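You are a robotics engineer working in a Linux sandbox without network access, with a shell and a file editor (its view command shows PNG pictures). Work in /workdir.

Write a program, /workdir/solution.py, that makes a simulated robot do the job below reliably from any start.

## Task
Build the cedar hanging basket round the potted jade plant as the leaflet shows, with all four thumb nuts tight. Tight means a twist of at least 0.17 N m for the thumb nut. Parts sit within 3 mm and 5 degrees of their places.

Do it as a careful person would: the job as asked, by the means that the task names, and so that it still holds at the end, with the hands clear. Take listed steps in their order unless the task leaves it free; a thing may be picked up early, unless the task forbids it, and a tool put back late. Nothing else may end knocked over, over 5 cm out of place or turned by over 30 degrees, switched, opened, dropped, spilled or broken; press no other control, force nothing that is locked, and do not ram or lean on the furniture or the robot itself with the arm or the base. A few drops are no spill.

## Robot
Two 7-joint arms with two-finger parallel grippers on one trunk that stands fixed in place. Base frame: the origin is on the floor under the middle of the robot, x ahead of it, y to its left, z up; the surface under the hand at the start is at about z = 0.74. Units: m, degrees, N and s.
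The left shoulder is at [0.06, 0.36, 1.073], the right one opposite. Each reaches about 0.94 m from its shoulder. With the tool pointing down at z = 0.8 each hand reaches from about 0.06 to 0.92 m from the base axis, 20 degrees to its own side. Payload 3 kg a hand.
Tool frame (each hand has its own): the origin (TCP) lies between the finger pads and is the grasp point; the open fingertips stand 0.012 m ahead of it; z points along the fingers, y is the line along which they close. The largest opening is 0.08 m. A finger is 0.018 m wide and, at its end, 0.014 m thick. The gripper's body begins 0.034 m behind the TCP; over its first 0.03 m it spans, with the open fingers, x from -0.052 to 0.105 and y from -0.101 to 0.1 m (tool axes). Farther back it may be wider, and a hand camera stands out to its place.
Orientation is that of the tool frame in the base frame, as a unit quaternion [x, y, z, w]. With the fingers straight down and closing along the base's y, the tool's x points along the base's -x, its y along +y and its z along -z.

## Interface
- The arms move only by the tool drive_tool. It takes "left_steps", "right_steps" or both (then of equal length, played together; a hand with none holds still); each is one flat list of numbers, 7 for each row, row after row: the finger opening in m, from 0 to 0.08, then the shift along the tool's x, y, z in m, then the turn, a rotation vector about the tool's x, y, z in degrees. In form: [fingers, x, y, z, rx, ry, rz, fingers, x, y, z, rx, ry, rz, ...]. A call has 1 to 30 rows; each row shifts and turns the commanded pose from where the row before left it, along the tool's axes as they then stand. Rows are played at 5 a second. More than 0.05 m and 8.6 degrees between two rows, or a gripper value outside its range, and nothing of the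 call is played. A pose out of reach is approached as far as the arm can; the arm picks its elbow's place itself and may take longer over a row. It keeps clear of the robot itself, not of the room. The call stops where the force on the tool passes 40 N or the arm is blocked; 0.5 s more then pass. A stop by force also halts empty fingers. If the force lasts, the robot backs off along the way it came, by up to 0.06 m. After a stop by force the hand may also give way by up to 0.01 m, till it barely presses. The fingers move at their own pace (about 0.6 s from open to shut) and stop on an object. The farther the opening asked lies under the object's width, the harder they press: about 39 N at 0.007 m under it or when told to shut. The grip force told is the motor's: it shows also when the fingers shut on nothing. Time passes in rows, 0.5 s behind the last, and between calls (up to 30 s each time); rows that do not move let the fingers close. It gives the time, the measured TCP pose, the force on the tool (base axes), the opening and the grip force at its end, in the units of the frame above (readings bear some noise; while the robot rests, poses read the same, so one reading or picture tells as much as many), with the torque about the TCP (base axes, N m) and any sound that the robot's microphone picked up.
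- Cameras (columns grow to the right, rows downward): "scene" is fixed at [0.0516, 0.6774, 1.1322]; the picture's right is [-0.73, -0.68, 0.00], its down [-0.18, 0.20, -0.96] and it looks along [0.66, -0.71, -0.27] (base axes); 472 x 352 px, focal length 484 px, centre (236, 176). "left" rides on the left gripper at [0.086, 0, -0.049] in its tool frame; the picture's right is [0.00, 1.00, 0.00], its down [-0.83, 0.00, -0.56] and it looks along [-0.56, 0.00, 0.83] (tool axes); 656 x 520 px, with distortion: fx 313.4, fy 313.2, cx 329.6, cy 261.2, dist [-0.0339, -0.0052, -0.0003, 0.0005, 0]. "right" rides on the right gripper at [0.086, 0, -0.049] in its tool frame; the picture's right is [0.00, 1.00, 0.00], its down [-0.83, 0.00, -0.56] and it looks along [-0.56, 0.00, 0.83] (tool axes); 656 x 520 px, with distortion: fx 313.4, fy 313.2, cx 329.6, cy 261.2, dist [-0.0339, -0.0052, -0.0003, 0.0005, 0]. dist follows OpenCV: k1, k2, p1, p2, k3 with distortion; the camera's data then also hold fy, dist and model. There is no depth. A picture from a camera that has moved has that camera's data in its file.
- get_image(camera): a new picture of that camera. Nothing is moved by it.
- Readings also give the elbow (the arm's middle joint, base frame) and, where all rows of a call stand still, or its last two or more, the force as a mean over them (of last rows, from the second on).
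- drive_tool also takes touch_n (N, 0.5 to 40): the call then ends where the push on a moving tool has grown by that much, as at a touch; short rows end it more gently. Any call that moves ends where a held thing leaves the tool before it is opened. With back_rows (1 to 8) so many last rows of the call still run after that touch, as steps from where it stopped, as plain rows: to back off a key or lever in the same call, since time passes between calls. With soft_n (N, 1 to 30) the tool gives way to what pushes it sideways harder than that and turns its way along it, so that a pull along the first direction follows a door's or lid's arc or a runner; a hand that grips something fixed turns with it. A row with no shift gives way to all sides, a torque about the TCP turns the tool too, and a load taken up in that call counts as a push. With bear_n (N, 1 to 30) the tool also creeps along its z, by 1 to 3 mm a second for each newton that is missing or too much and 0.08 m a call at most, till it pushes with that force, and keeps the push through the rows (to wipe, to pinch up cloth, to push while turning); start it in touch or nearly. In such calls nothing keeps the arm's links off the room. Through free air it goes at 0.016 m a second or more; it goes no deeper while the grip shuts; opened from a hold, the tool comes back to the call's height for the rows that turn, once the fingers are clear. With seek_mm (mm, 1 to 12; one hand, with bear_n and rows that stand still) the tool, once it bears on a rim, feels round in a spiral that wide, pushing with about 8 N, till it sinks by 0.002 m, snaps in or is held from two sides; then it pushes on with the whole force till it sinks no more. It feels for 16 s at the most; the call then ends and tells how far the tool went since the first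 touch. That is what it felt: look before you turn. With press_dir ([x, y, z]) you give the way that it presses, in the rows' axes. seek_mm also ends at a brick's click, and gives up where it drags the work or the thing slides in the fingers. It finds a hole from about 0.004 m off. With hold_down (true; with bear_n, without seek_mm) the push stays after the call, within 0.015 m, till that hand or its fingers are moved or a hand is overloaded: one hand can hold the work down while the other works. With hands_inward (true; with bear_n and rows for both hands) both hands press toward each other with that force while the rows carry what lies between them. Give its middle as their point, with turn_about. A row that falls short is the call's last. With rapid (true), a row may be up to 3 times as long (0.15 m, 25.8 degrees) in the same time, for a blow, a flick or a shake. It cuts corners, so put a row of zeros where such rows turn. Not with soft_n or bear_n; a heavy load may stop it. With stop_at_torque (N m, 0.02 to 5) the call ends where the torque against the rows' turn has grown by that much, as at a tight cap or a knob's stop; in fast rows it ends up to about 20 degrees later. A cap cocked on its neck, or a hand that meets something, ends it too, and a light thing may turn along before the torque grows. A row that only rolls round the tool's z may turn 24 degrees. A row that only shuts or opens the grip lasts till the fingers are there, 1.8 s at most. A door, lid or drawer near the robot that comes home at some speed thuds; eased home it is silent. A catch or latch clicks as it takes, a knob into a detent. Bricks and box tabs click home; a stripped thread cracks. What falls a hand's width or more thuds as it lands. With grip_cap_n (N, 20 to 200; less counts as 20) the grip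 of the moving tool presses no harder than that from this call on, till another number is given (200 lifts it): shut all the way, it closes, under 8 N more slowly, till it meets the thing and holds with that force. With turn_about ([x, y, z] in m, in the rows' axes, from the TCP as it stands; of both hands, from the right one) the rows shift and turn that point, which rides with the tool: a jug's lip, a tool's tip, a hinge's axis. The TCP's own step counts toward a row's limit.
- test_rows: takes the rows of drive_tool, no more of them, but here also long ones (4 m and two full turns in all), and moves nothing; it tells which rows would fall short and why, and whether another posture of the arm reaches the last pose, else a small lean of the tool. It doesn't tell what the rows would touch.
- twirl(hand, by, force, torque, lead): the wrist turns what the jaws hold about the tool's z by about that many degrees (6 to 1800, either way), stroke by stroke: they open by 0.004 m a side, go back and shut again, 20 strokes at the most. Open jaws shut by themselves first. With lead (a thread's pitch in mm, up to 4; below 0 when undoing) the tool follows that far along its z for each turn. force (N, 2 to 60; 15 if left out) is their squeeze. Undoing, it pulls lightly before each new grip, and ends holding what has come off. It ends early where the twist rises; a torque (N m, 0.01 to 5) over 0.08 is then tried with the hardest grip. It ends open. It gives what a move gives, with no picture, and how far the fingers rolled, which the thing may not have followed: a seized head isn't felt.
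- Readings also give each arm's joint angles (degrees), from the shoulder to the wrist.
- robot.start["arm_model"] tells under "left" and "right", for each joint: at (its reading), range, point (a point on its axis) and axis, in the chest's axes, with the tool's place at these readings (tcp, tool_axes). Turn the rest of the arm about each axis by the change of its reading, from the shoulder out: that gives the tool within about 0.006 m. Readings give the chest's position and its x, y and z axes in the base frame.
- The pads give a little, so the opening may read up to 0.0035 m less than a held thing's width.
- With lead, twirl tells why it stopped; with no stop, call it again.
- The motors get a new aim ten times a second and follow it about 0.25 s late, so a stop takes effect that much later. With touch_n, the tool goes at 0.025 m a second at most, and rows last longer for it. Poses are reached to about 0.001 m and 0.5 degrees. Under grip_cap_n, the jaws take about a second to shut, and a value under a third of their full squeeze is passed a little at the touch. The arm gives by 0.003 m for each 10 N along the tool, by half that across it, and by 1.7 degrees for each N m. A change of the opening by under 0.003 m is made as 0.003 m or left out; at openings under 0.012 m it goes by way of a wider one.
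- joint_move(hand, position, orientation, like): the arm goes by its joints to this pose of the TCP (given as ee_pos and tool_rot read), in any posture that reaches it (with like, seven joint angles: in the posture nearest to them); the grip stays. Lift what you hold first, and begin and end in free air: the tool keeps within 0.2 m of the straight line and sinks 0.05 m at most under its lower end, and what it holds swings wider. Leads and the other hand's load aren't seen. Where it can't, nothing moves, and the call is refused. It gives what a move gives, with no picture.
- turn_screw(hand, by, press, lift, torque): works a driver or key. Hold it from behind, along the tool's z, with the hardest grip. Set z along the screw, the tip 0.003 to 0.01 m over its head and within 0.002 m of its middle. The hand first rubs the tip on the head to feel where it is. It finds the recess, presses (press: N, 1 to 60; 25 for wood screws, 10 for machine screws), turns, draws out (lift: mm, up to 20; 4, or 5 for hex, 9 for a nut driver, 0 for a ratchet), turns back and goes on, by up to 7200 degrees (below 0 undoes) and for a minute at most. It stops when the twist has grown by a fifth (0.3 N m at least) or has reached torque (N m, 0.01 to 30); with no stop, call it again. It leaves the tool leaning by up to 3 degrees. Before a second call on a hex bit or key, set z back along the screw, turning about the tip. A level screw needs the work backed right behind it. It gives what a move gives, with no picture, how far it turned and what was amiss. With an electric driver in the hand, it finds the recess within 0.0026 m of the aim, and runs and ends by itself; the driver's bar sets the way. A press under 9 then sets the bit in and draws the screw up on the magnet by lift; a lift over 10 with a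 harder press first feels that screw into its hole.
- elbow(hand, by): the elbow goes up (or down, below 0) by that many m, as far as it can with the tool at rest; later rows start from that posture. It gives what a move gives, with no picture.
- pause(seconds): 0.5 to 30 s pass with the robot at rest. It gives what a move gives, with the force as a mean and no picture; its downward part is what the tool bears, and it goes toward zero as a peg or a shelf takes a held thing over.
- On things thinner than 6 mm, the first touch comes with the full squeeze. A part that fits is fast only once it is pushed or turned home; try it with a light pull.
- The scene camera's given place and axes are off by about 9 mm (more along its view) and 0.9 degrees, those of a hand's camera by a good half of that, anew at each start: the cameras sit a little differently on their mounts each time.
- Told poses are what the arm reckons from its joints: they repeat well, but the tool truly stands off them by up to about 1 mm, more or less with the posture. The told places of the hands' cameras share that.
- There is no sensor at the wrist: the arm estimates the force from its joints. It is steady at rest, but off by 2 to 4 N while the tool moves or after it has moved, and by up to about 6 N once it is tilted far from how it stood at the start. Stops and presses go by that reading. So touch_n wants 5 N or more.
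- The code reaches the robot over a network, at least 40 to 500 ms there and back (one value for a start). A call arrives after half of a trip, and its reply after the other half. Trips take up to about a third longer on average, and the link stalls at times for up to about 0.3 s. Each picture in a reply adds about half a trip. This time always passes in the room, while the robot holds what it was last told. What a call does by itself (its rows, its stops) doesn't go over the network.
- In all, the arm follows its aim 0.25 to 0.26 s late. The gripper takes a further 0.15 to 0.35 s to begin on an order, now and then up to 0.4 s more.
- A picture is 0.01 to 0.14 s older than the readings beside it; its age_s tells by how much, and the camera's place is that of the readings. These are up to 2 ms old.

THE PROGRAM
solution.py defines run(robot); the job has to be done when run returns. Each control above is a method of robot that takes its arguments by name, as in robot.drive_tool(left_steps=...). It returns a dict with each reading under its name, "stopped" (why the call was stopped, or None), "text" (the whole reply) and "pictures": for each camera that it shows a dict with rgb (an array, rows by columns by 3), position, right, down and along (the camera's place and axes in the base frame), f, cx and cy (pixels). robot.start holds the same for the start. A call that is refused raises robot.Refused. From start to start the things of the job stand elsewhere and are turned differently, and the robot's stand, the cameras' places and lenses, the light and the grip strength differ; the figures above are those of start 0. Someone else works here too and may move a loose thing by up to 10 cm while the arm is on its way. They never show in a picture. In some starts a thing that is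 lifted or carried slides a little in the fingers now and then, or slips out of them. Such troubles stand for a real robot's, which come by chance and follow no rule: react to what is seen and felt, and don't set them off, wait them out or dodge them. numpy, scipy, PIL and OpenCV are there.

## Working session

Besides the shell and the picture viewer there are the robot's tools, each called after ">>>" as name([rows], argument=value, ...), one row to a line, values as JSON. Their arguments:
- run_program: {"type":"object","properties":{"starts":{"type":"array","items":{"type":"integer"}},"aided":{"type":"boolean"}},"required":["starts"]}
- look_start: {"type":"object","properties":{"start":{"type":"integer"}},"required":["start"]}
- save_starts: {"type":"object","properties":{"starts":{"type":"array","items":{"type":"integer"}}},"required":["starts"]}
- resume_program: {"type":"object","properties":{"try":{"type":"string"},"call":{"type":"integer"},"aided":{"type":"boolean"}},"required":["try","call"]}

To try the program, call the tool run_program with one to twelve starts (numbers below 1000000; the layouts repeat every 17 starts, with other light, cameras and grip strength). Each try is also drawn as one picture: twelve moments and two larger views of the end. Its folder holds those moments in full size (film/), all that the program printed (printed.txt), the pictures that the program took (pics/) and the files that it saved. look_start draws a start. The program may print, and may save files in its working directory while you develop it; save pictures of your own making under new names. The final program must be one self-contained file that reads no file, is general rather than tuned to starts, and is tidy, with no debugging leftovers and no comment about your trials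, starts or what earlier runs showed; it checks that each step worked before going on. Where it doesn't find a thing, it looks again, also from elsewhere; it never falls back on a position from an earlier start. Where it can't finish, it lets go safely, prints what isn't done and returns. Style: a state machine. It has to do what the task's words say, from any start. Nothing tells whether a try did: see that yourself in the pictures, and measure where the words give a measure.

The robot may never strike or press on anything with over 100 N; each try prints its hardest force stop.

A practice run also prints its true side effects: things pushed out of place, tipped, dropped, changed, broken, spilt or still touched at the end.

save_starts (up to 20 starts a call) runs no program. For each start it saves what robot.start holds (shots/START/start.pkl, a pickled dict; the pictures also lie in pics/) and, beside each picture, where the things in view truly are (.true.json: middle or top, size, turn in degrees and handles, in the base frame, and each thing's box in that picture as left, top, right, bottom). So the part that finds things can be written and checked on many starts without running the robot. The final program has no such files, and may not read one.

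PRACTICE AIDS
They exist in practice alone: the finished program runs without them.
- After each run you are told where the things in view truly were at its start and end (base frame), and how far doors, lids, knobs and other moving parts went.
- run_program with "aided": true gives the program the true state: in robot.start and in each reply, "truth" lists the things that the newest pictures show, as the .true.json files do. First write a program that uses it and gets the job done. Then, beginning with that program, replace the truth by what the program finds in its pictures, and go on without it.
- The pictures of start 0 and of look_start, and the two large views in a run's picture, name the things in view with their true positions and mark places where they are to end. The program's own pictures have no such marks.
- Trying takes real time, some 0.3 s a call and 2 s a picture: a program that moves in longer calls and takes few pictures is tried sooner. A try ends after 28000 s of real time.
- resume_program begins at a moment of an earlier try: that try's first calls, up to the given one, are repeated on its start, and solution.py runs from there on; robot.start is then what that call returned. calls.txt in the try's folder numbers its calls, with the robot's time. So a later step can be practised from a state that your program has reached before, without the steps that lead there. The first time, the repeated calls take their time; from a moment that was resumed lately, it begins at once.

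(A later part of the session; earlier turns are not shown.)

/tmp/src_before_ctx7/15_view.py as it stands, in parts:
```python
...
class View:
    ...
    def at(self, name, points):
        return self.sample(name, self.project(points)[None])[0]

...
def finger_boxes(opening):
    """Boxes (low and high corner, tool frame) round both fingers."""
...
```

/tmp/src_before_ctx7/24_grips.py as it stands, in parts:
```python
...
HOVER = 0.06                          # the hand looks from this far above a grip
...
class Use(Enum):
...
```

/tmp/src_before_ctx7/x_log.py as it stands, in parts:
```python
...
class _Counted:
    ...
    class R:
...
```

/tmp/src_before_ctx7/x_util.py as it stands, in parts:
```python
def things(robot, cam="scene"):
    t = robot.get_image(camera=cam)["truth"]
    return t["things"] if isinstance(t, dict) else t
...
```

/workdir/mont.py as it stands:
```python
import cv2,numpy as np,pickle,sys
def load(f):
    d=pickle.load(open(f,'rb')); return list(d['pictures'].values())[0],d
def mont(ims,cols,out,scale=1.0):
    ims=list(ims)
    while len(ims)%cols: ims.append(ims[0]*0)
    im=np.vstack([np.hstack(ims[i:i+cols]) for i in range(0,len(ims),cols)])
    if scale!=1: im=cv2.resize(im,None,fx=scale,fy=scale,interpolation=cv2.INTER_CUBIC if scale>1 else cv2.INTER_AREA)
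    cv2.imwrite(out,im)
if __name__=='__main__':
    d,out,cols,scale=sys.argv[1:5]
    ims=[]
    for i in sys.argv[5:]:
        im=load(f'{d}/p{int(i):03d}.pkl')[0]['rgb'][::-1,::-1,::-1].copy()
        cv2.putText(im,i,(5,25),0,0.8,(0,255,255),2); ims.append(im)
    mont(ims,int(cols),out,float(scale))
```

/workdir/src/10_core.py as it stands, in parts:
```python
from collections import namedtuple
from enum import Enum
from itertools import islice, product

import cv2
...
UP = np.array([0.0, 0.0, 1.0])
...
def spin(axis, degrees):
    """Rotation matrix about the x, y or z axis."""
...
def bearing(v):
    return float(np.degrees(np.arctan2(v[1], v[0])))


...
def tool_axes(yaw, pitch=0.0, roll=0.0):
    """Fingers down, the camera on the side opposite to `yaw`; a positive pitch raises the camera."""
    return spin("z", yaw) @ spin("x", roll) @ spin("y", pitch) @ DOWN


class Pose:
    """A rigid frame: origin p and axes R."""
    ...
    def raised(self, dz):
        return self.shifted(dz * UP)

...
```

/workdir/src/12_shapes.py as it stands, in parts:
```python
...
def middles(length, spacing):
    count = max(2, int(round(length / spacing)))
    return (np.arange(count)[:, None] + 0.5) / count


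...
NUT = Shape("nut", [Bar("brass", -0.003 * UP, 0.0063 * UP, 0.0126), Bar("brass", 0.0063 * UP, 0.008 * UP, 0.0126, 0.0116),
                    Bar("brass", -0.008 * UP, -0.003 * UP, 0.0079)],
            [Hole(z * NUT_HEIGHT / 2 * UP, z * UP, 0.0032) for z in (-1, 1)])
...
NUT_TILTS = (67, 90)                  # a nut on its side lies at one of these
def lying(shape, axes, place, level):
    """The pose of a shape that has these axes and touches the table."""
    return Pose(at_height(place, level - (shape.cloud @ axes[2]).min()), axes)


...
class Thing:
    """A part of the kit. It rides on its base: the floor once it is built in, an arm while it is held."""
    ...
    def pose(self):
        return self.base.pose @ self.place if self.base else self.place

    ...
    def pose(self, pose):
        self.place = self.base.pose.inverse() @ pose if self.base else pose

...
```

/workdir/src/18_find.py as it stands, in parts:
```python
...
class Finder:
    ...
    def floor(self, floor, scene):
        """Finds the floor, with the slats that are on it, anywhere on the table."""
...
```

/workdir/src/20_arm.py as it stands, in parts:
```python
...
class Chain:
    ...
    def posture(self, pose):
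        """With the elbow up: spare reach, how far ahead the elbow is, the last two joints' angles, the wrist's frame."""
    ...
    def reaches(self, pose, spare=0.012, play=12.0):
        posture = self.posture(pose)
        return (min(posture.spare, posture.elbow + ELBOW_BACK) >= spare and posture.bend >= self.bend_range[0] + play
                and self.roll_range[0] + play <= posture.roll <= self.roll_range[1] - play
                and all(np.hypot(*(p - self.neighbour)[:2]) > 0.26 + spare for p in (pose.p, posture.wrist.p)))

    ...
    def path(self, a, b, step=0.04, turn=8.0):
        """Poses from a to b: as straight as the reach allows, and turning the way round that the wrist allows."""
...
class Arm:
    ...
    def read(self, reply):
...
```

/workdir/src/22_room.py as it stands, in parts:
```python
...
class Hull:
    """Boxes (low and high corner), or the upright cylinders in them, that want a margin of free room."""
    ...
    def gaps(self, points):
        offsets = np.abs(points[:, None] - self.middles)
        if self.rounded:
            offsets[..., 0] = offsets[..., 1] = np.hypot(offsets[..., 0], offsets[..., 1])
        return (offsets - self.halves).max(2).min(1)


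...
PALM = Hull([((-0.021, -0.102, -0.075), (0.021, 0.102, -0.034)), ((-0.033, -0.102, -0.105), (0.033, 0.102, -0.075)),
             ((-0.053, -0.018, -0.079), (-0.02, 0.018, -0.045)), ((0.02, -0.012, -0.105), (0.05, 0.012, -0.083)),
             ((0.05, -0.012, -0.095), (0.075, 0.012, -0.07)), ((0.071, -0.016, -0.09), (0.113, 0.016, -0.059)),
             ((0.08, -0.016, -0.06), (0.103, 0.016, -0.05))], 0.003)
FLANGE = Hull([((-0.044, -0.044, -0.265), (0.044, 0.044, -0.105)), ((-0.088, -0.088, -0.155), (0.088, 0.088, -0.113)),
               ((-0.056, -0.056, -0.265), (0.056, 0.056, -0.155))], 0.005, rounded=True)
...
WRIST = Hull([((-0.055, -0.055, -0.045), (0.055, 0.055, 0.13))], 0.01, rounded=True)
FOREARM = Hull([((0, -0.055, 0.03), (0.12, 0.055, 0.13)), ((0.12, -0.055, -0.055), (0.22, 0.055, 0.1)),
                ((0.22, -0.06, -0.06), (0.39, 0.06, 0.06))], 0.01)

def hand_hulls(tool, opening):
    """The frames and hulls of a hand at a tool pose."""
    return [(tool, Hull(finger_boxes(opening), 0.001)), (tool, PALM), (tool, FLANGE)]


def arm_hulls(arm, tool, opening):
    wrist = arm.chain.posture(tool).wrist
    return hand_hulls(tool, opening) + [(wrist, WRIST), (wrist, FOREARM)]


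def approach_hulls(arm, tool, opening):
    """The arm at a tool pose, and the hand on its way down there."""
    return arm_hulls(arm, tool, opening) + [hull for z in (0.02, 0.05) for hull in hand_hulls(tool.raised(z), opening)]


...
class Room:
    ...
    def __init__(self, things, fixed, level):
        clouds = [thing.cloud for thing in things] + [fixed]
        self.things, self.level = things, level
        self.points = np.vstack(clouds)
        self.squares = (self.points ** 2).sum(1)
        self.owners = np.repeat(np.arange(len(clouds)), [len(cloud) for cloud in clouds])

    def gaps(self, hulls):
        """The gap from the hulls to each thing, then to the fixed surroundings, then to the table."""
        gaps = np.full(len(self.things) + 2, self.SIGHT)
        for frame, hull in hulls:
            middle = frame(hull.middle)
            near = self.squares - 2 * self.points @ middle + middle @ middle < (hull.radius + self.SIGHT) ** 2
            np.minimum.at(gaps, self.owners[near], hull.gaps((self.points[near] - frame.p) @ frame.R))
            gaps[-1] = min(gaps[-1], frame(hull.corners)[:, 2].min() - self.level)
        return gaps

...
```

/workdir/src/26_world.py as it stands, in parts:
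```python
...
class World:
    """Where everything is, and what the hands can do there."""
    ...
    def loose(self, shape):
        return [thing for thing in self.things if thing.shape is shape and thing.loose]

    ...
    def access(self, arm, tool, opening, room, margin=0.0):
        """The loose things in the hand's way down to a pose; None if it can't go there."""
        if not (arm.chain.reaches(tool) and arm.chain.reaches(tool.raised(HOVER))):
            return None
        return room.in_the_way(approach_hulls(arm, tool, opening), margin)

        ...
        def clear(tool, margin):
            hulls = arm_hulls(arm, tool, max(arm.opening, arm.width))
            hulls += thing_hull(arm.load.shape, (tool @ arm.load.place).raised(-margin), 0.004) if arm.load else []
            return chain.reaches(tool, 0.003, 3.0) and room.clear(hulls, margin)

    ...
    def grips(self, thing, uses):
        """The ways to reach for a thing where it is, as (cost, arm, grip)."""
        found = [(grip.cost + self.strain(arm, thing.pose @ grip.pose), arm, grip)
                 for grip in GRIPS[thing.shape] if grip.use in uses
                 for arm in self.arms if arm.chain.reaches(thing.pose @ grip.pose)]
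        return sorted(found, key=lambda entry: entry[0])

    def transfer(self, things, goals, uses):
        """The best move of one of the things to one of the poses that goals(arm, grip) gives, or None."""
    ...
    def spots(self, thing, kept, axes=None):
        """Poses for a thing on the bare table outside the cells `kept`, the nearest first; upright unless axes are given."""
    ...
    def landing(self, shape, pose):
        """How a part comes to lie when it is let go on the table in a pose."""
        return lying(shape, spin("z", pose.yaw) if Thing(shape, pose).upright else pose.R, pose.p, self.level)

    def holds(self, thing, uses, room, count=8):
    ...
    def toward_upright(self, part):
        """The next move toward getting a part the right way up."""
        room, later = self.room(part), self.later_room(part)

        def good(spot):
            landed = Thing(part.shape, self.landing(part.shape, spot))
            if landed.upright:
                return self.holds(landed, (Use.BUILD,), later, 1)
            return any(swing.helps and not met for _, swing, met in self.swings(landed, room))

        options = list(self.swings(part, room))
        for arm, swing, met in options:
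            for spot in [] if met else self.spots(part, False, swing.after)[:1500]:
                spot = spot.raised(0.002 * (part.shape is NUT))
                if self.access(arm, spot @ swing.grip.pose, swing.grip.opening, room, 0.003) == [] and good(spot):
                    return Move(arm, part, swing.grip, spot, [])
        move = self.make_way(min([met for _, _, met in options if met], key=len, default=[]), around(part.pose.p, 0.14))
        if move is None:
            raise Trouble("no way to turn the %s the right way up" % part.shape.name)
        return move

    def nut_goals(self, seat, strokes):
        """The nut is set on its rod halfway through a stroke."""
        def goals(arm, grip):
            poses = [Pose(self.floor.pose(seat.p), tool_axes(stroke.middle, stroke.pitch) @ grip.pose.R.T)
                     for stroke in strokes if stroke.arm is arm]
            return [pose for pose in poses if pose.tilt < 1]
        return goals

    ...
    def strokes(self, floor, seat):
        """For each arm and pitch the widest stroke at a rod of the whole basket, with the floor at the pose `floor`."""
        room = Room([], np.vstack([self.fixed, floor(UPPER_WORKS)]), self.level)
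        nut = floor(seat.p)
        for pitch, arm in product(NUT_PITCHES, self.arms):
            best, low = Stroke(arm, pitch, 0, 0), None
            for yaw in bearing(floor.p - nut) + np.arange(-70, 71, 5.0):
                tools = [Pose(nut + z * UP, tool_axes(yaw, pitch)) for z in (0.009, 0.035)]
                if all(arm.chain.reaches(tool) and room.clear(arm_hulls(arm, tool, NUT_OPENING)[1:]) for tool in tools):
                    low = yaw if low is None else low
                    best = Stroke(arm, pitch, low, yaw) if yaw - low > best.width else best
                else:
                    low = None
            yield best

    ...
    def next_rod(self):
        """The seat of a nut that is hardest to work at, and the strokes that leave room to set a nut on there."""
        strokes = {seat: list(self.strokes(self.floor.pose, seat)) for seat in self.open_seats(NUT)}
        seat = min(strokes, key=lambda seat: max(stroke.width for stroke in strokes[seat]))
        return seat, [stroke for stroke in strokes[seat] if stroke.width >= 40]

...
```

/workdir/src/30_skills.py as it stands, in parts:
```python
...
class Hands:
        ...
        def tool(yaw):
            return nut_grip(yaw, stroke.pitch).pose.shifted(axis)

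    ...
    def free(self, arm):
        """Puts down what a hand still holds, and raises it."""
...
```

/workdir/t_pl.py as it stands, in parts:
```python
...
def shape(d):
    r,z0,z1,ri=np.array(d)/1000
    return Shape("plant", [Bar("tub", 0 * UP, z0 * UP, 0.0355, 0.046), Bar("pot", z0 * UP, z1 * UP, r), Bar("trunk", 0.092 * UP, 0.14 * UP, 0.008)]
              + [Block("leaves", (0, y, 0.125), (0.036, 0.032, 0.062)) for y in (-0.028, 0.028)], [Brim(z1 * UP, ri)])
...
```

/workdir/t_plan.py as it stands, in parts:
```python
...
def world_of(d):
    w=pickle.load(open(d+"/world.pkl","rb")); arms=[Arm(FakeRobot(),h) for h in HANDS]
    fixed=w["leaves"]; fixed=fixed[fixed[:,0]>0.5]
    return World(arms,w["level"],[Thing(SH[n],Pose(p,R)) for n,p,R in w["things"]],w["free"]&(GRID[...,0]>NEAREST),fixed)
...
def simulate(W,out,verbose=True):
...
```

```bash
cd /workdir; cat t_plan.py t_swing.py; cat /tmp/p.txt; ls runs | tail -20
```

```text
from dev import *
from t_find import draw
import time
SH={s.name:s for s in (FLOOR,SLAT,NUT,PLANT,HANGER)}
def world_of(d):
    w=pickle.load(open(d+"/world.pkl","rb")); arms=[Arm(FakeRobot(),h) for h in HANDS]
    fixed=w["leaves"]; fixed=fixed[fixed[:,0]>0.5]
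    return World(arms,w["level"],[Thing(SH[n],Pose(p,R)) for n,p,R in w["things"]],w["free"]&(GRID[...,0]>NEAREST),fixed)
FAILS=[]
def say(m,t): return "%s:%s%s(%.2f,%.2f)>(%.2f,%.2f)%s"%(m.arm.name[0],m.grip.use.name[0] if not t else "*",m.thing.shape.name[0],*m.thing.pose.p[:2],*m.goal.p[:2],"")
def simulate(W,out,verbose=True):
    site=None; ims=[]; slow=0
    for n in range(45):
        t=time.time(); shape=next((s for s in (SLAT,PLANT,HANGER,NUT) if W.loose(s)),None)
        if shape is None: break
        final=False
        if shape in (SLAT,PLANT) and not W.workable(W.floor.pose):
            m=W.toward_site()
            if m.thing is W.floor: out.append("[%.0f]"%m.goal.yaw); W.goal=None
        elif shape is SLAT and not W.built() and W.tidy(): m=W.tidy(); out.append("tidy")
        elif shape is NUT:
            seat,st=W.next_rod(); out.append("<%d>"%max(s.width for s in st))
            m,final=W.toward(W.loose(NUT),W.nut_goals(seat,st))
        else: m,final=W.toward(W.loose(shape),W.seat_goals(shape))
        dt=time.time()-t; slow+=dt
        out.append(say(m,final)+("{%.0fs}"%dt if dt>3 else ""))
        for a in W.arms:
            if a is not m.arm: a.pose=a.parking
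        a=m.arm; a.opening=a.width=m.grip.opening
        try:
            W.route(a,(m.thing.pose@m.grip.pose).raised(HOVER)); a.pose=(m.thing.pose@m.grip.pose).raised(0.02)
            if m.grip.use in (Use.BUILD,Use.CARRY):
                a.pose=m.thing.pose@m.grip.pose; m.thing.rest_on(a); a.load=m.thing
                W.route(a,(m.goal@m.grip.pose).raised(0.09 if final else 0.02))
        except Trouble as e: out.append("!!ROUTE%d"%(a.load is not None)); FAILS.append((a,a.pose,a.load,m))
        a.load=None; m.thing.base=None; m.thing.pose=m.goal; a.pose=(m.goal@m.grip.pose).raised(HOVER)
        if final: m.thing.rest_on(W.floor)
    print(n,"moves, plan %.0fs:"%slow," ".join(out) if verbose else "")
if __name__=="__main__":
    ims=[]
    print({s.name:[sum(g.use is u for g in G) for u in Use] for s,G in GRIPS.items()})
    for d in sorted(sum([glob.glob("runs/%s*" % a) for a in sys.argv[1:]], [])):
        print(d[-7:],end=" "); 
        out=[]; W=world_of(d)
        try: simulate(W,out)
        except Exception as e:
            print(" ".join(out),"\n   FAIL",repr(e)); pickle.dump([(t.shape.name,t.place.p,t.place.R,t.base is not None) for t in W.things],open("v/fail%s.pkl"%d.split("start")[1],"wb"))
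        ims.append(draw(W.things,W.free,W.fixed))
    mont(ims,min(3,len(ims)),"v/m.png")
from t_plan import *
rng=np.random.default_rng(int(sys.argv[2]))
print({s.name:len(v) for s,v in SWINGS.items()})
for d in sorted(glob.glob("runs/%s*"%sys.argv[1])):
    for trial in range(4):
        W=world_of(d); shape=(SLAT,NUT)[trial%2]; c=[t for t in W.loose(shape) if W.holds(t,(Use.BUILD,),W.room(t),1)]
        if not c: continue
        t=c[rng.integers(len(c))]
        R=spin("z",t.pose.yaw)@spin("x",90) if shape is SLAT else spin("z",rng.uniform(0,360))@spin("y",(67,90,180)[rng.integers(3)])
        t.pose=lying(shape,R,t.pose.p,W.level); out=["%s tilt %.0f:"%(shape.name,t.pose.tilt)]; t0=time.time()
        try:
            for n in range(6):
                if t.upright: break
                m=W.toward_upright(t); a=m.arm; a.opening=a.width=m.grip.opening
                for o in W.arms: o.pose=o.parking
                W.route(a,(m.thing.pose@m.grip.pose).raised(HOVER)); a.pose=(m.thing.pose@m.grip.pose); m.thing.rest_on(a); a.pose=a.pose.raised(0.02); a.load=m.thing
                try: W.route(a,(m.goal@m.grip.pose).raised(0.02))
                except Trouble: out.append("!!ROUTE")
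                out.append(say(m,0)+"t%.0f>%.0f"%(180-a.pose.tilt,180-(m.goal@m.grip.pose).tilt))
                a.load=None; m.thing.base=None; m.thing.pose=W.landing(m.thing.shape,m.goal)
                if m.thing.shape is NUT and 100<m.thing.pose.tilt<115: m.thing.pose=lying(NUT,spin("z",bearing(m.goal.R[:,2]))@spin("y",90),m.goal.p,W.level)
                out.append("=%.0f"%m.thing.pose.tilt)
        except Trouble as e: out.append("FAIL %s"%e)
        print(d[-7:]," ".join(out),"%.0fs"%(time.time()-t0))
014_start41
014_start42
014_start49
015_start37
016_start37
017_start37
018_start37
019_start37
020_start37
021_start37
022_start37
023_start37
024_start37
025_start37
026_start0
026_start10
026_start11
026_start9
027_start9
028_start10
```

```bash
cd /workdir; ls runs | grep 014; cat dev.py | head -40; timeout 200 python3 -u t_plan.py 014_start34 014_start35
```

```text
014_start35
014_start36
014_start37
014_start38
014_start39
014_start40
014_start41
014_start42
014_start49
import sys, glob, pickle, json, os, re
import numpy as np, cv2
exec("".join(open(f).read() for f in sorted(glob.glob("/workdir/src/[0-9]*.py"))))
np.set_printoptions(precision=4, suppress=True, linewidth=200)
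from mont import mont
def log(*a): pass
def load_view(f, lenses=None):
    d = pickle.load(open(f, "rb")); pic = dict(d["picture"]); pic["rgb"] = cv2.imdecode(pic["rgb"], 1)
    lens = None if lenses is None else lenses.get(d["hand"])
    if lens is None:
        lens = Lens.__new__(Lens); lens.mount = Pose(d["lens"][0], d["lens"][1]); lens.told_axes = d["lens"][2]; lens.balance = d["lens"][3]
        if lenses is not None: lenses[d["hand"]] = lens
    v = View(pic, Pose(d["p"], d["R"]), d["width"], lens); v.hand = d["hand"]; v.truth = d["truth"]; v.clock = d["clock"]; v.number = int(f[-7:-4])
    v.world = [Thing({s.name: s for s in (FLOOR, SLAT, NUT, PLANT, HANGER)}[n], Pose(p, R)) for n, p, R in d.get("world", [])]
    v.load = [v.world[i] for i in d.get("held", [])]; v.held = [Thing(t.shape, t.pose) for t in v.load]
    for t in v.world:
        fl = next(x for x in v.world if x.shape is FLOOR)
        if t is not fl and t not in v.load and any((fl.pose.inverse() @ t.pose).gap(s)[0] < 0.004 for s in SEATS[t.shape]): t.rest_on(fl)
    return v
def rundir(n, start=None):
    return sorted(glob.glob("/workdir/runs/%03d_start%s" % (n, "*" if start is None else start)))[0]
def load_run(d, numbers=None, share=True):
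    lenses = {} if share else None
    fs = sorted(glob.glob(d + "/v[0-9]*.pkl")) if numbers is None else [d + "/v%03d.pkl" % i for i in numbers]
    return [load_view(f, lenses) for f in fs]
def upright(v, label=True):
    im = v.rgb[::-1, ::-1, ::-1].copy()
    if label: cv2.putText(im, str(v.number), (5, 25), 0, 0.8, (0, 255, 255), 2)
    return im
def overlay(thing, view, scene=(), size=380, reach=0.004, materials=None):
    e = Edges(thing, view, scene, reach, materials, thing.pose.p)
    px = view.project(thing.cloud); lo, hi = px.min(0), px.max(0); c = (lo + hi) / 2; h = min((hi - lo).max() / 2 + 8, 330); k = size / (2 * h)
    M = np.array([[-k, 0, size / 2 + k * c[0]], [0, -k, size / 2 + k * c[1]]])
    im = cv2.warpAffine(view.rgb[..., ::-1].copy(), M, (size, size), flags=cv2.INTER_CUBIC)
    for p, n, s in zip(e.pixels, e.normals, e.shift):
        a = M @ np.r_[p, 1]
        if np.isfinite(s):
            b = M @ np.r_[p + n * s, 1]; cv2.line(im, tuple((a * 16).astype(int)), tuple((b * 16).astype(int)), (0, 255, 255), 1, cv2.LINE_AA, 4)
        cv2.circle(im, tuple((a * 16).astype(int)), 16, (255, 255, 0) if np.isfinite(s) else (0, 0, 255), -1, cv2.LINE_AA, 4)
    cv2.putText(im, str(view.number), (5, 20), 0, 0.6, (0, 255, 255), 1)
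{'slat': [4, 68, 0, 42], 'nut': [54, 18, 0, 0], 'plant': [2, 0, 0, 0], 'hanger': [6, 28, 0, 0]}
start35 
```

```bash
cd /workdir; cat > t_prof.py <<'E'
from t_plan import *
import cProfile, pstats, signal
class TO(Exception): pass
def h(*a): raise TO()
signal.signal(signal.SIGALRM,h); signal.alarm(int(sys.argv[2]))
W=world_of(glob.glob("runs/%s*"%sys.argv[1])[0]); out=[]
p=cProfile.Profile(); p.enable()
try: simulate(W,out)
except TO: print(out); import traceback; traceback.print_exc()
p.disable(); pstats.Stats(p).sort_stats("cumtime").print_stats(22)
E
python3 -u t_prof.py 014_start35 60 2>&1 | cut -c1-170
```

```text
['r:Bs(0.46,-0.04)>(0.39,0.12)', 'r:Bn(0.54,-0.24)>(0.42,-0.30)', 'l:Bn(0.54,-0.12)>(0.48,0.06)', 'l:Bn(0.56,-0.06)>(0.57,0.12)', '[-85]', 'r:Sf(0.72,-0.16)>(0.51,-0.12)'
Traceback (most recent call last):
  File "/workdir/t_prof.py", line 8, in <module>
    try: simulate(W,out)
         ~~~~~~~~^^^^^^^
  File "/workdir/t_plan.py", line 23, in simulate
    m,final=W.toward(W.loose(NUT),W.nut_goals(seat,st))
            ~~~~~~~~^^^^^^^^^^^^^^^^^^^^^^^^^^^^^^^^^^^
  File "<string>", line 1505, in toward
  File "<string>", line 1451, in shift
  File "<string>", line 1500, in good
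  File "<string>", line 1397, in transfer
  File "<string>", line 1348, in access
  File "<string>", line 1144, in in_the_way
  File "<string>", line 1134, in gaps
  File "<string>", line 1077, in gaps
  File "/workdir/t_prof.py", line 4, in h
    def h(*a): raise TO()
               ^^^^^^^^^^
TO
         16502584 function calls (16492232 primitive calls) in 59.948 seconds

   Ordered by: cumulative time
   List reduced from 381 to 22 due to restriction <22>

   ncalls  tottime  percall  cumtime  percall filename:lineno(function)
      223    0.013    0.000   88.371    0.396 <string>:1498(good)
       10    0.002    0.000   60.221    6.022 <string>:1487(toward)
        5    0.002    0.000   48.135    9.627 <string>:1444(shift)
    11907    0.141    0.000   44.042    0.004 <string>:1344(access)
      233    0.120    0.001   43.378    0.186 <string>:1382(transfer)
    16975   13.295    0.001   39.384    0.002 <string>:1128(gaps)
    12111    0.159    0.000   34.965    0.003 <string>:1142(in_the_way)
154561/154560    6.051    0.000   23.754    0.000 <string>:1077(gaps)
   999419   18.737    0.000   18.737    0.000 {method 'reduce' of 'numpy.ufunc' objects}
   241987    0.141    0.000   14.766    0.000 {method 'max' of 'numpy.ndarray' objects}
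    97134    3.226    0.000   11.191    0.000 <string>:936(posture)
    61075    0.211    0.000    8.102    0.000 <string>:956(reaches)
61217/52818    0.065    0.000    7.318    0.000 {built-in method builtins.all}
      191    0.045    0.000    5.906    0.031 <string>:1558(strokes)
     9743    0.020    0.000    5.596    0.001 <string>:1566(<genexpr>)
    11907    0.048    0.000    5.237    0.000 <string>:1107(approach_hulls)
        5    0.001    0.000    5.048    1.010 <string>:1627(toward_site)
       14    0.000    0.000    4.733    0.338 <string>:1573(workable)
       55    0.000    0.000    4.733    0.086 <string>:1575(<genexpr>)
       66    0.000    0.000    4.732    0.072 {built-in method builtins.any}
     4864    0.009    0.000    4.645    0.001 <string>:1138(clear)
```

```bash
cd /workdir; cat > t_dbg.py <<'E'
from t_plan import *
import signal
class TO(Exception): pass
W=world_of(glob.glob("runs/%s*"%sys.argv[1])[0]); out=[]
old=World.toward
def tw(self,things,goals):
    if things[0].shape is NUT and not self.transfer(things,goals,(Use.BUILD,)): raise TO()
    return old(self,things,goals)
World.toward=tw
try: simulate(W,out)
except TO: pass
print(" ".join(out))
seat,st=W.next_rod(); print(W.floor.pose.p,W.floor.pose.yaw,W.floor.pose(seat.p),[(s.arm.name,s.pitch,round(s.low),round(s.high)) for s in st])
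goals=W.nut_goals(seat,st)
for n in W.loose(NUT):
    room=W.room(n); r=[]
    for c,a,g in W.grips(n,(Use.BUILD,)):
        for goal in goals(a,g):
            r.append((a.name[0],round(180-g.pose.tilt),a.chain.reaches(goal@g.pose),W.access(a,n.pose@g.pose,g.opening,room) is not None,W.access(a,goal@g.pose,g.opening,room) is not None))
    import collections; print(n.pose.p,collections.Counter(r))
s=st[0]; tool=Pose(W.floor.pose(seat.p)+0.009*UP,tool_axes(s.middle,s.pitch)); room=W.room()
print(s.arm.chain.reaches(tool),s.arm.chain.reaches(tool.raised(HOVER)),s.arm.chain.posture(tool.raised(HOVER))[:4])
for h in approach_hulls(s.arm,tool,NUT_OPENING): g=room.gaps([h]); print(g.argmin(),g.min())
print([t.shape.name for t in W.things])
E
python3 -u t_dbg.py 014_start35
```

```text
r:Bs(0.46,-0.04)>(0.39,0.12) r:Bn(0.54,-0.24)>(0.42,-0.30) l:Bn(0.54,-0.12)>(0.48,0.06) l:Bn(0.56,-0.06)>(0.57,0.12) [-85] r:Sf(0.72,-0.16)>(0.51,-0.12) l:*s(0.39,0.12)>(0.43,-0.13) l:*s(0.65,0.10)>(0.59,-0.11) l:*s(0.46,0.21)>(0.50,-0.04) l:*s(0.71,0.14)>(0.52,-0.20) l:*s(0.76,0.11)>(0.59,-0.11) l:Rs(0.83,0.17)>(0.80,0.17) l:*s(0.80,0.17)>(0.43,-0.13) r:*p(0.57,-0.44)>(0.51,-0.12) r:*h(0.85,-0.46)>(0.51,-0.12) <105>
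[ 0.51   -0.12    0.7395] -85.00000000000001 [ 0.5967 -0.1927  0.8425] [('right', -26, 70, 175)]
[0.48   0.06   0.7475] Counter({('r', 26, True, False, False): 12, ('r', 26, True, True, False): 3})
[0.57   0.12   0.7475] Counter({('r', 26, True, False, False): 6, ('r', 26, True, True, False): 6})
[0.5591 0.052  0.7475] Counter({('r', 26, True, False, False): 12, ('r', 26, True, True, False): 3})
[ 0.42   -0.3     0.7475] Counter({('r', 26, True, False, False): 5, ('r', 26, True, True, False): 4})
True True (np.float64(0.21186482904578186), np.float64(0.18558809471122242), np.float64(55.94812507587911), np.float64(-116.00167787356189))
7 0.004763865792965857
2 0.01729839691901734
0 0.03
2 -0.0008757214246502415
2 0.005170205119548507
0 0.013555177075833091
2 0.024139342756581774
0 0.03
2 0.02329067517489849
0 0.03
0 0.03
['floor', 'plant', 'hanger', 'slat', 'slat', 'slat', 'slat', 'slat', 'slat', 'nut', 'nut', 'nut', 'nut']
```

```bash
cd /workdir; python3 - <<'E'
import re
def sub(f,a,b):
    s=open(f).read(); assert s.count(a)==1,(f,a,s.count(a)); open(f,"w").write(s.replace(a,b))
sub("src/22_room.py","""        offsets = np.abs(points[:, None] - self.middles)
        if self.rounded:
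            offsets[..., 0] = offsets[..., 1] = np.hypot(offsets[..., 0], offsets[..., 1])
        return (offsets - self.halves).max(2).min(1)
""","""        offsets = np.abs(np.ascontiguousarray(points.T)[:, None] - self.middles.T[..., None])
        if self.rounded:
            offsets[:2] = np.sqrt(offsets[0] ** 2 + offsets[1] ** 2)
        return (offsets - self.halves.T[..., None]).max(0).min(0)
""")
sub("src/22_room.py","""            near = self.squares - 2 * self.points @ middle + middle @ middle < (hull.radius + self.SIGHT) ** 2
            np.minimum.at(gaps, self.owners[near], hull.gaps((self.points[near] - frame.p) @ frame.R))
""","""            near = np.flatnonzero(self.squares - 2 * middle @ self.columns < (hull.radius + self.SIGHT) ** 2 - middle @ middle)
            if len(near):
                np.minimum.at(gaps, self.owners[near], hull.gaps((self.points[near] - frame.p) @ frame.R))
""")
sub("src/22_room.py","""        self.squares = (self.points ** 2).sum(1)
""","""        self.columns, self.squares = self.points.T.copy(), (self.points ** 2).sum(1)
""")
sub("src/26_world.py","""                if all(arm.chain.reaches(tool) and room.clear(arm_hulls(arm, tool, NUT_OPENING)[1:]) for tool in tools):
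""","""                if all(arm.chain.reaches(tool) and room.clear([(tool, PALM), (tool, FLANGE)]) and room.clear(link_hulls(arm, tool), 0.003)
                       for tool in tools):
""")
sub("src/22_room.py","""def arm_hulls(arm, tool, opening):
    wrist = arm.chain.posture(tool).wrist
    return hand_hulls(tool, opening) + [(wrist, WRIST), (wrist, FOREARM)]
""","""def link_hulls(arm, tool):
    wrist = arm.chain.posture(tool).wrist
    return [(wrist, WRIST), (wrist, FOREARM)]


def arm_hulls(arm, tool, opening):
    return hand_hulls(tool, opening) + link_hulls(arm, tool)
""")
sub("src/22_room.py","""def hand_hulls(tool, opening):
    \"\"\"The frames and hulls of a hand at a tool pose.\"\"\"
    return [(tool, Hull(finger_boxes(opening), 0.001)), (tool, PALM), (tool, FLANGE)]
""","""@lru_cache(64)
def fingers(opening):
    return Hull(finger_boxes(opening), 0.001)


def hand_hulls(tool, opening):
    \"\"\"The frames and hulls of a hand at a tool pose.\"\"\"
    return [(tool, fingers(opening)), (tool, PALM), (tool, FLANGE)]
""")
sub("src/10_core.py","from enum import Enum\n","from enum import Enum\nfrom functools import lru_cache\n")
E
cat t_site3.py; python3 -u t_prof.py 014_start35 100 2>&1 | cut -c1-700
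```

```text
import dev
from dev import *
R=FakeRobot(0); arms=[Arm(R,h) for h in HANDS]
W=World(arms,0.74,[Thing(FLOOR,flat_pose(.5,0,.74,0))],None,np.empty((0,3)))
for yaw in (-15,-10,-5,0,5,10):
    print("yaw",yaw)
    for x in (.5,.54,.58,.62,.66):
        print("  x",x," ".join("%3d"%min(max(s.width for s in W.strokes(flat_pose(x,y,.74,yaw),seat)) for seat in SEATS[NUT]) for y in (-.16,-.12,-.08,-.04,0,.04,.08)))
22 moves, plan 13s: r:Bs(0.46,-0.04)>(0.39,0.09){5s} r:Bn(0.54,-0.24)>(0.42,-0.24) r:Bn(0.54,-0.12)>(0.39,-0.12) l:Bn(0.56,0.05)>(0.57,0.12) r:Bn(0.56,-0.06)>(0.39,-0.06) l:Bs(0.65,0.10)>(0.63,0.21) l:Bs(0.71,0.14)>(0.69,0.21) l:Bs(0.76,0.11)>(0.75,0.27) [-90] r:Sf(0.72,-0.16)>(0.55,-0.04) r:*s(0.39,0.09)>(0.47,-0.04) l:*s(0.63,0.21)>(0.63,-0.04) l:*s(0.46,0.21)>(0.55,0.04) l:*s(0.69,0.21)>(0.55,-0.12) l:*s(0.75,0.27)>(0.63,-0.04) l:Rs(0.83,0.17)>(0.80,0.17) l:*s(0.80,0.17)>(0.47,-0.04) r:*p(0.57,-0.44)>(0.55,-0.04) r:*h(0.85,-0.46)>(0.55,-0.04) <80> r:*n(0.42,-0.24)>(0.63,-0.12) <90> l:*n(0.57,0.12)>(0.63,0.04) <130> l:*n(0.39,-0.06)>(0.47,0.04) <130> r:*n(0.39,-0.12)>(0.47,-0.12)
         8114027 function calls (8092171 primitive calls) in 15.039 seconds

   Ordered by: cumulative time
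   List reduced from 267 to 22 due to restriction <22>

   ncalls  tottime  percall  cumtime  percall filename:lineno(function)
        1    0.007    0.007   15.061   15.061 /workdir/t_plan.py:11(simulate)
        9    0.002    0.000    8.540    0.949 <string>:1639(toward_site)
34589/12990    0.030    0.000    8.046    0.001 {built-in method builtins.all}
      523    0.097    0.000    7.134    0.014 <string>:1569(strokes)
    27366    0.038    0.000    6.296    0.000 <string>:1577(<genexpr>)
    21334    2.629    0.000    5.852    0.000 <string>:1138(gaps)
       54    0.000    0.000    5.673    0.105 <string>:1585(workable)
      135    0.000    0.000    5.673    0.042 <string>:1587(<genexpr>)
      171    0.000    0.000    5.673    0.033 {built-in method builtins.any}
    50665    1.622    0.000    5.510    0.000 <string>:937(posture)
        1    0.012    0.012    4.541    4.541 <string>:1655(site)
    19374    0.029    0.000    4.058    0.000 <string>:1149(clear)
    27525    0.081    0.000    3.236    0.000 <string>:957(reaches)
     1752    0.011    0.000    2.320    0.001 <string>:1355(access)
       10    0.014    0.001    2.126    0.213 <string>:1618(slide)
     1960    0.015    0.000    1.883    0.001 <string>:1153(in_the_way)
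       42    0.006    0.000    1.778    0.042 <string>:1361(route)
    43668    1.135    0.000    1.584    0.000 <string>:1078(gaps)
       81    0.003    0.000    1.555    0.019 <string>:1444(holds)
        4    0.000    0.000    1.466    0.367 <string>:1589(next_rod)
    11686    0.020    0.000    1.356    0.000 <string>:1108(link_hulls)
      122    0.022    0.000    1.333    0.011 <string>:1386(grips)
```

```bash
cd /workdir; python3 t_site3.py
```

```text
yaw -15
  x 0.5  79  80  70  70  60  50  25
  x 0.54  65  75  70  65  55  50  20
  x 0.58  45  60  65  60  55  50  20
  x 0.62  50  35  45  55  50  25  15
  x 0.66   0  10  20  30  40  20  10
yaw -10
  x 0.5  70  80  80  75  70  60  55
  x 0.54  70  80  80  70  65  60  50
  x 0.58  55  70  75  70  65  55  50
  x 0.62  55  45  55  65  60  55  50
  x 0.66  10  20  30  40  50  55  25
yaw -5
  x 0.5  65  70  80  80  80  70  65
  x 0.54  65  70  80  80  75  70  60
  x 0.58  65  70  75  80  70  65  60
  x 0.62  45  55  65  75  70  65  60
  x 0.66  20  35  40  50  60  65  55
yaw 0
  x 0.5  55  65  70  80  85  80  70
  x 0.54  55  65  70  75  80  75  70
  x 0.58  55  60  70  75  80  75  70
  x 0.62  50  60  70  75  80  75  70
  x 0.66  30  45  55  60  70  60  55
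yaw 5
  x 0.5  30  55  65  70  80  80  80
  x 0.54  25  55  60  70  75  80  80
  x 0.58  20  50  60  65  70  80  75
  x 0.62  20  50  60  65  70  75  65
  x 0.66  20  50  55  65  60  50  40
yaw 10
  x 0.5  45  30  55  60  70  75  80
  x 0.54  40  25  50  60  65  70  80
  x 0.58  30  20  50  55  65  70  75
  x 0.62  10  20  50  55  60  65  55
  x 0.66   5  20  25  55  50  40  30
```

```bash
cd /workdir; cat > /tmp/ed.py <<'E'
def sub(f,a,b):
    s=open(f).read(); assert s.count(a)==1,(f,a,s.count(a)); open(f,"w").write(s.replace(a,b))
E
python3 - <<'E'
import sys; sys.path.insert(0,"/tmp")
from ed import sub
sub("src/26_world.py","""        return lying(shape, spin("z", pose.yaw) if Thing(shape, pose).upright else pose.R, pose.p, self.level)
""","""        axes = spin("z", pose.yaw) if Thing(shape, pose).upright else pose.R
        if shape is NUT and 30 < pose.tilt < 150:
            axes = spin("z", bearing(pose.R[:, 2])) @ spin("y", min(NUT_TILTS, key=lambda tilt: abs(tilt - pose.tilt)))
        return lying(shape, axes, pose.p, self.level)
""")
sub("src/26_world.py","""        for arm, swing, met in options:
            for spot in [] if met else self.spots(part, False, swing.after)[:1500]:
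""","""        free = [[(arm, swing) for arm, swing, met in options if not met and swing.helps == helps] for helps in (True, False)]
        for arm, swing in free[0][:6] + free[1][:4]:
            for spot in self.spots(part, False, swing.after)[:1500]:
""")
sub("t_swing.py","""                if m.thing.shape is NUT and 100<m.thing.pose.tilt<115: m.thing.pose=lying(NUT,spin("z",bearing(m.goal.R[:,2]))@spin("y",90),m.goal.p,W.level)
""","")
E
(timeout 500 python3 -u t_plan.py 014 > /tmp/p.txt 2>&1 &) ; timeout 500 python3 -u t_swing.py 014 0; cat /tmp/p.txt
```

```text
{'slat': 14, 'nut': 48}
start35 slat tilt 90: l:Cs(0.76,0.11)>(0.57,0.12)t15>75 =90 l:Cs(0.57,0.12)>(0.39,-0.03)t45>45 =0 1s
start35 nut tilt 67: r:Cn(0.56,0.05)>(0.57,0.06)t45>30 =0 0s
start35 slat tilt 90: l:Cs(0.65,0.10)>(0.63,0.09)t30>60 =90 r:Cs(0.63,0.09)>(0.39,-0.03)t45>45 =0 1s
start35 nut tilt 67: FAIL no way to turn the nut the right way up 0s
start36 slat tilt 90: l:Cs(0.73,0.14)>(0.54,0.15)t15>75 =90 l:Cs(0.54,0.15)>(0.51,0.21)t45>45 =0 1s
start36 nut tilt 180: r:Cn(0.74,-0.34)>(0.51,-0.24)t30>45 =90 r:Cn(0.51,-0.24)>(0.51,-0.24)t30>45 =0 1s
start36 slat tilt 90: l:Cs(0.73,0.14)>(0.54,0.15)t15>75 =90 l:Cs(0.54,0.15)>(0.51,0.21)t45>45 =0 1s
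start36 nut tilt 90: l:Cn(0.60,-0.06)>(0.51,-0.06)t0>0 =90 r:Cn(0.51,-0.06)>(0.48,-0.06)t30>45 =0 1s
start37 slat tilt 90: r:Cs(0.48,0.13)>(0.48,0.12)t45>45 =90 l:Cs(0.48,0.12)>(0.48,0.12)t45>45 =0 0s
start37 nut tilt 90: r:Bh(0.78,-0.48)>(0.72,-0.54)t0>0 =0 r:Cn(0.83,-0.35)>(0.72,-0.36)t0>0 =90 r:Cn(0.72,-0.36)>(0.72,-0.33)t30>45 =0 1s
start37 slat tilt 90: l:Cs(0.75,0.13)>(0.57,0.27)t15>15 =90 l:Cs(0.57,0.27)>(0.54,0.21)t30>60 =90 r:Cs(0.54,0.21)>(0.48,0.21)t45>45 =0 1s
start37 nut tilt 67: r:Cn(0.79,-0.27)>(0.63,-0.33)t30>45 =0 0s
start38 slat tilt 90: l:Cs(0.78,0.15)>(0.69,0.03)t15>75 =90 l:Cs(0.69,0.03)>(0.48,-0.15)t45>45 =0 1s
start38 nut tilt 67: r:Cn(0.55,-0.03)>(0.57,-0.06)t0>45 =0 0s
start38 slat tilt 90: l:Cs(0.71,0.17)>(0.72,0.15)t30>60 =90 l:Cs(0.72,0.15)>(0.57,0.27)t45>45 =0 1s
start38 nut tilt 67: l:Cn(0.55,-0.03)>(0.57,-0.06)t30>45 =0 0s
start39 slat tilt 90: l:Cs(0.42,0.01)>(0.42,-0.00)t45>45 =90 FAIL no clear way for the right hand 1s
start39 nut tilt 67: r:Cn(0.45,-0.11)>(0.45,-0.12)t45>30 =0 0s
start39 slat tilt 90: l:Cs(0.78,0.17)>(0.54,0.21)t15>15 =90 l:Cs(0.54,0.21)>(0.54,0.21)t30>60 =90 r:Cs(0.54,0.21)>(0.45,0.21)t45>45 =0 1s
start39 nut tilt 90: r:Bp(0.58,-0.32)>(0.45,-0.27)t0>0 =0 r:Cn(0.69,-0.31)>(0.69,-0.30)t0>0 =90 r:Cn(0.69,-0.30)>(0.69,-0.30)t30>45 =0 1s
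start40 slat tilt 90: l:Cs(0.71,0.22)>(0.72,0.24)t45>45 =90 l:Cs(0.72,0.24)>(0.60,0.33)t45>45 =0 1s
start40 nut tilt 180: r:Cn(0.66,-0.28)>(0.60,-0.42)t30>45 =90 r:Cn(0.60,-0.42)>(0.60,-0.42)t45>30 =0 1s
start40 slat tilt 90: l:Cs(0.71,0.22)>(0.72,0.24)t45>45 =90 l:Cs(0.72,0.24)>(0.60,0.33)t45>45 =0 1s
start40 nut tilt 180: r:Cn(0.66,-0.28)>(0.63,-0.39)t45>30 =90 r:Cn(0.63,-0.39)>(0.63,-0.42)t30>45 =0 1s
start41 slat tilt 90: l:Cs(0.79,0.13)>(0.51,0.18)t15>75 =90 l:Cs(0.51,0.18)>(0.48,0.18)t45>45 =0 1s
start41 nut tilt 180: r:Cn(0.53,0.11)>(0.51,0.12)t45>30 =90 l:Cn(0.51,0.12)>(0.51,0.12)t45>30 =0 1s
start41 slat tilt 90: l:Cs(0.62,0.12)>(0.51,0.18)t30>60 =90 l:Cs(0.51,0.18)>(0.48,0.18)t45>45 =0 1s
start41 nut tilt 180: r:Cn(0.53,0.11)>(0.45,0.12)t30>45 =90 r:Cn(0.45,0.12)>(0.45,0.12)t30>45 =0 1s
start42 slat tilt 90: r:Cs(0.52,-0.00)>(0.51,-0.00)t45>45 =90 l:Cs(0.51,-0.00)>(0.51,-0.00)t45>45 =0 0s
start42 nut tilt 180: r:Cn(0.62,-0.20)>(0.54,-0.21)t30>45 =90 l:Cn(0.54,-0.21)>(0.54,-0.21)t45>30 =0 1s
start42 slat tilt 90: l:Cs(0.75,0.10)>(0.63,0.03)t15>75 =90 r:Cs(0.63,0.03)>(0.57,0.06)t45>45 =0 1s
start42 nut tilt 180: r:Cn(0.63,-0.09)>(0.54,-0.12)t30>45 =90 l:Cn(0.54,-0.12)>(0.51,-0.12)t30>45 =0 1s
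start49 slat tilt 90: r:Cs(0.48,-0.03)>(0.48,-0.03)t45>45 =90 l:Cs(0.48,-0.03)>(0.45,-0.03)t45>45 =0 0s
start49 nut tilt 180: r:Cn(0.70,-0.35)>(0.57,-0.45)t30>45 =90 r:Cn(0.57,-0.45)>(0.57,-0.45)t30>45 =0 1s
start49 slat tilt 90: r:Cs(0.48,-0.03)>(0.48,-0.03)t45>45 =90 l:Cs(0.48,-0.03)>(0.45,-0.03)t45>45 =0 1s
start49 nut tilt 90: FAIL no way to turn the nut the right way up 0s
{'slat': [4, 68, 0, 42], 'nut': [54, 18, 0, 0], 'plant': [2, 0, 0, 0], 'hanger': [6, 28, 0, 0]}
start35 22 moves, plan 10s: r:Bs(0.46,-0.04)>(0.39,0.09){4s} r:Bn(0.54,-0.24)>(0.42,-0.24) r:Bn(0.54,-0.12)>(0.39,-0.12) l:Bn(0.56,0.05)>(0.57,0.12) r:Bn(0.56,-0.06)>(0.39,-0.06) l:Bs(0.65,0.10)>(0.63,0.21) l:Bs(0.71,0.14)>(0.69,0.21) l:Bs(0.76,0.11)>(0.75,0.27) [-90] r:Sf(0.72,-0.16)>(0.55,-0.04) r:*s(0.39,0.09)>(0.47,-0.04) l:*s(0.63,0.21)>(0.63,-0.04) l:*s(0.46,0.21)>(0.55,0.04) l:*s(0.69,0.21)>(0.55,-0.12) l:*s(0.75,0.27)>(0.63,-0.04) l:Rs(0.83,0.17)>(0.80,0.17) l:*s(0.80,0.17)>(0.47,-0.04) r:*p(0.57,-0.44)>(0.55,-0.04) r:*h(0.85,-0.46)>(0.55,-0.04) <80> r:*n(0.42,-0.24)>(0.63,-0.12) <90> l:*n(0.57,0.12)>(0.63,0.04) <130> l:*n(0.39,-0.06)>(0.47,0.04) <130> r:*n(0.39,-0.12)>(0.47,-0.12)
start36 19 moves, plan 7s: r:Bs(0.40,0.01)>(0.45,0.15) r:Bn(0.60,-0.06)>(0.48,-0.27) l:Bs(0.62,0.14)>(0.60,0.21) l:Bn(0.62,0.00)>(0.54,0.12) [-90] r:Sf(0.75,-0.13)>(0.51,-0.04) l:*s(0.68,0.10)>(0.59,-0.04) r:*s(0.45,0.15)>(0.43,-0.04) l:*s(0.60,0.21)>(0.51,0.04) l:*s(0.73,0.14)>(0.51,-0.12) l:*s(0.78,0.12)>(0.59,-0.04) l:Rs(0.84,0.14)>(0.80,0.14) l:*s(0.80,0.14)>(0.43,-0.04) r:*p(0.61,-0.46)>(0.51,-0.04) r:Ch(0.89,-0.45)>(0.81,-0.45) r:*h(0.81,-0.45)>(0.51,-0.04) <75> r:*n(0.48,-0.27)>(0.59,-0.12) <90> l:*n(0.54,0.12)>(0.59,0.04) <130> r:*n(0.77,-0.28)>(0.43,0.04) <130> r:*n(0.74,-0.34)>(0.43,-0.12)
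start37 
```

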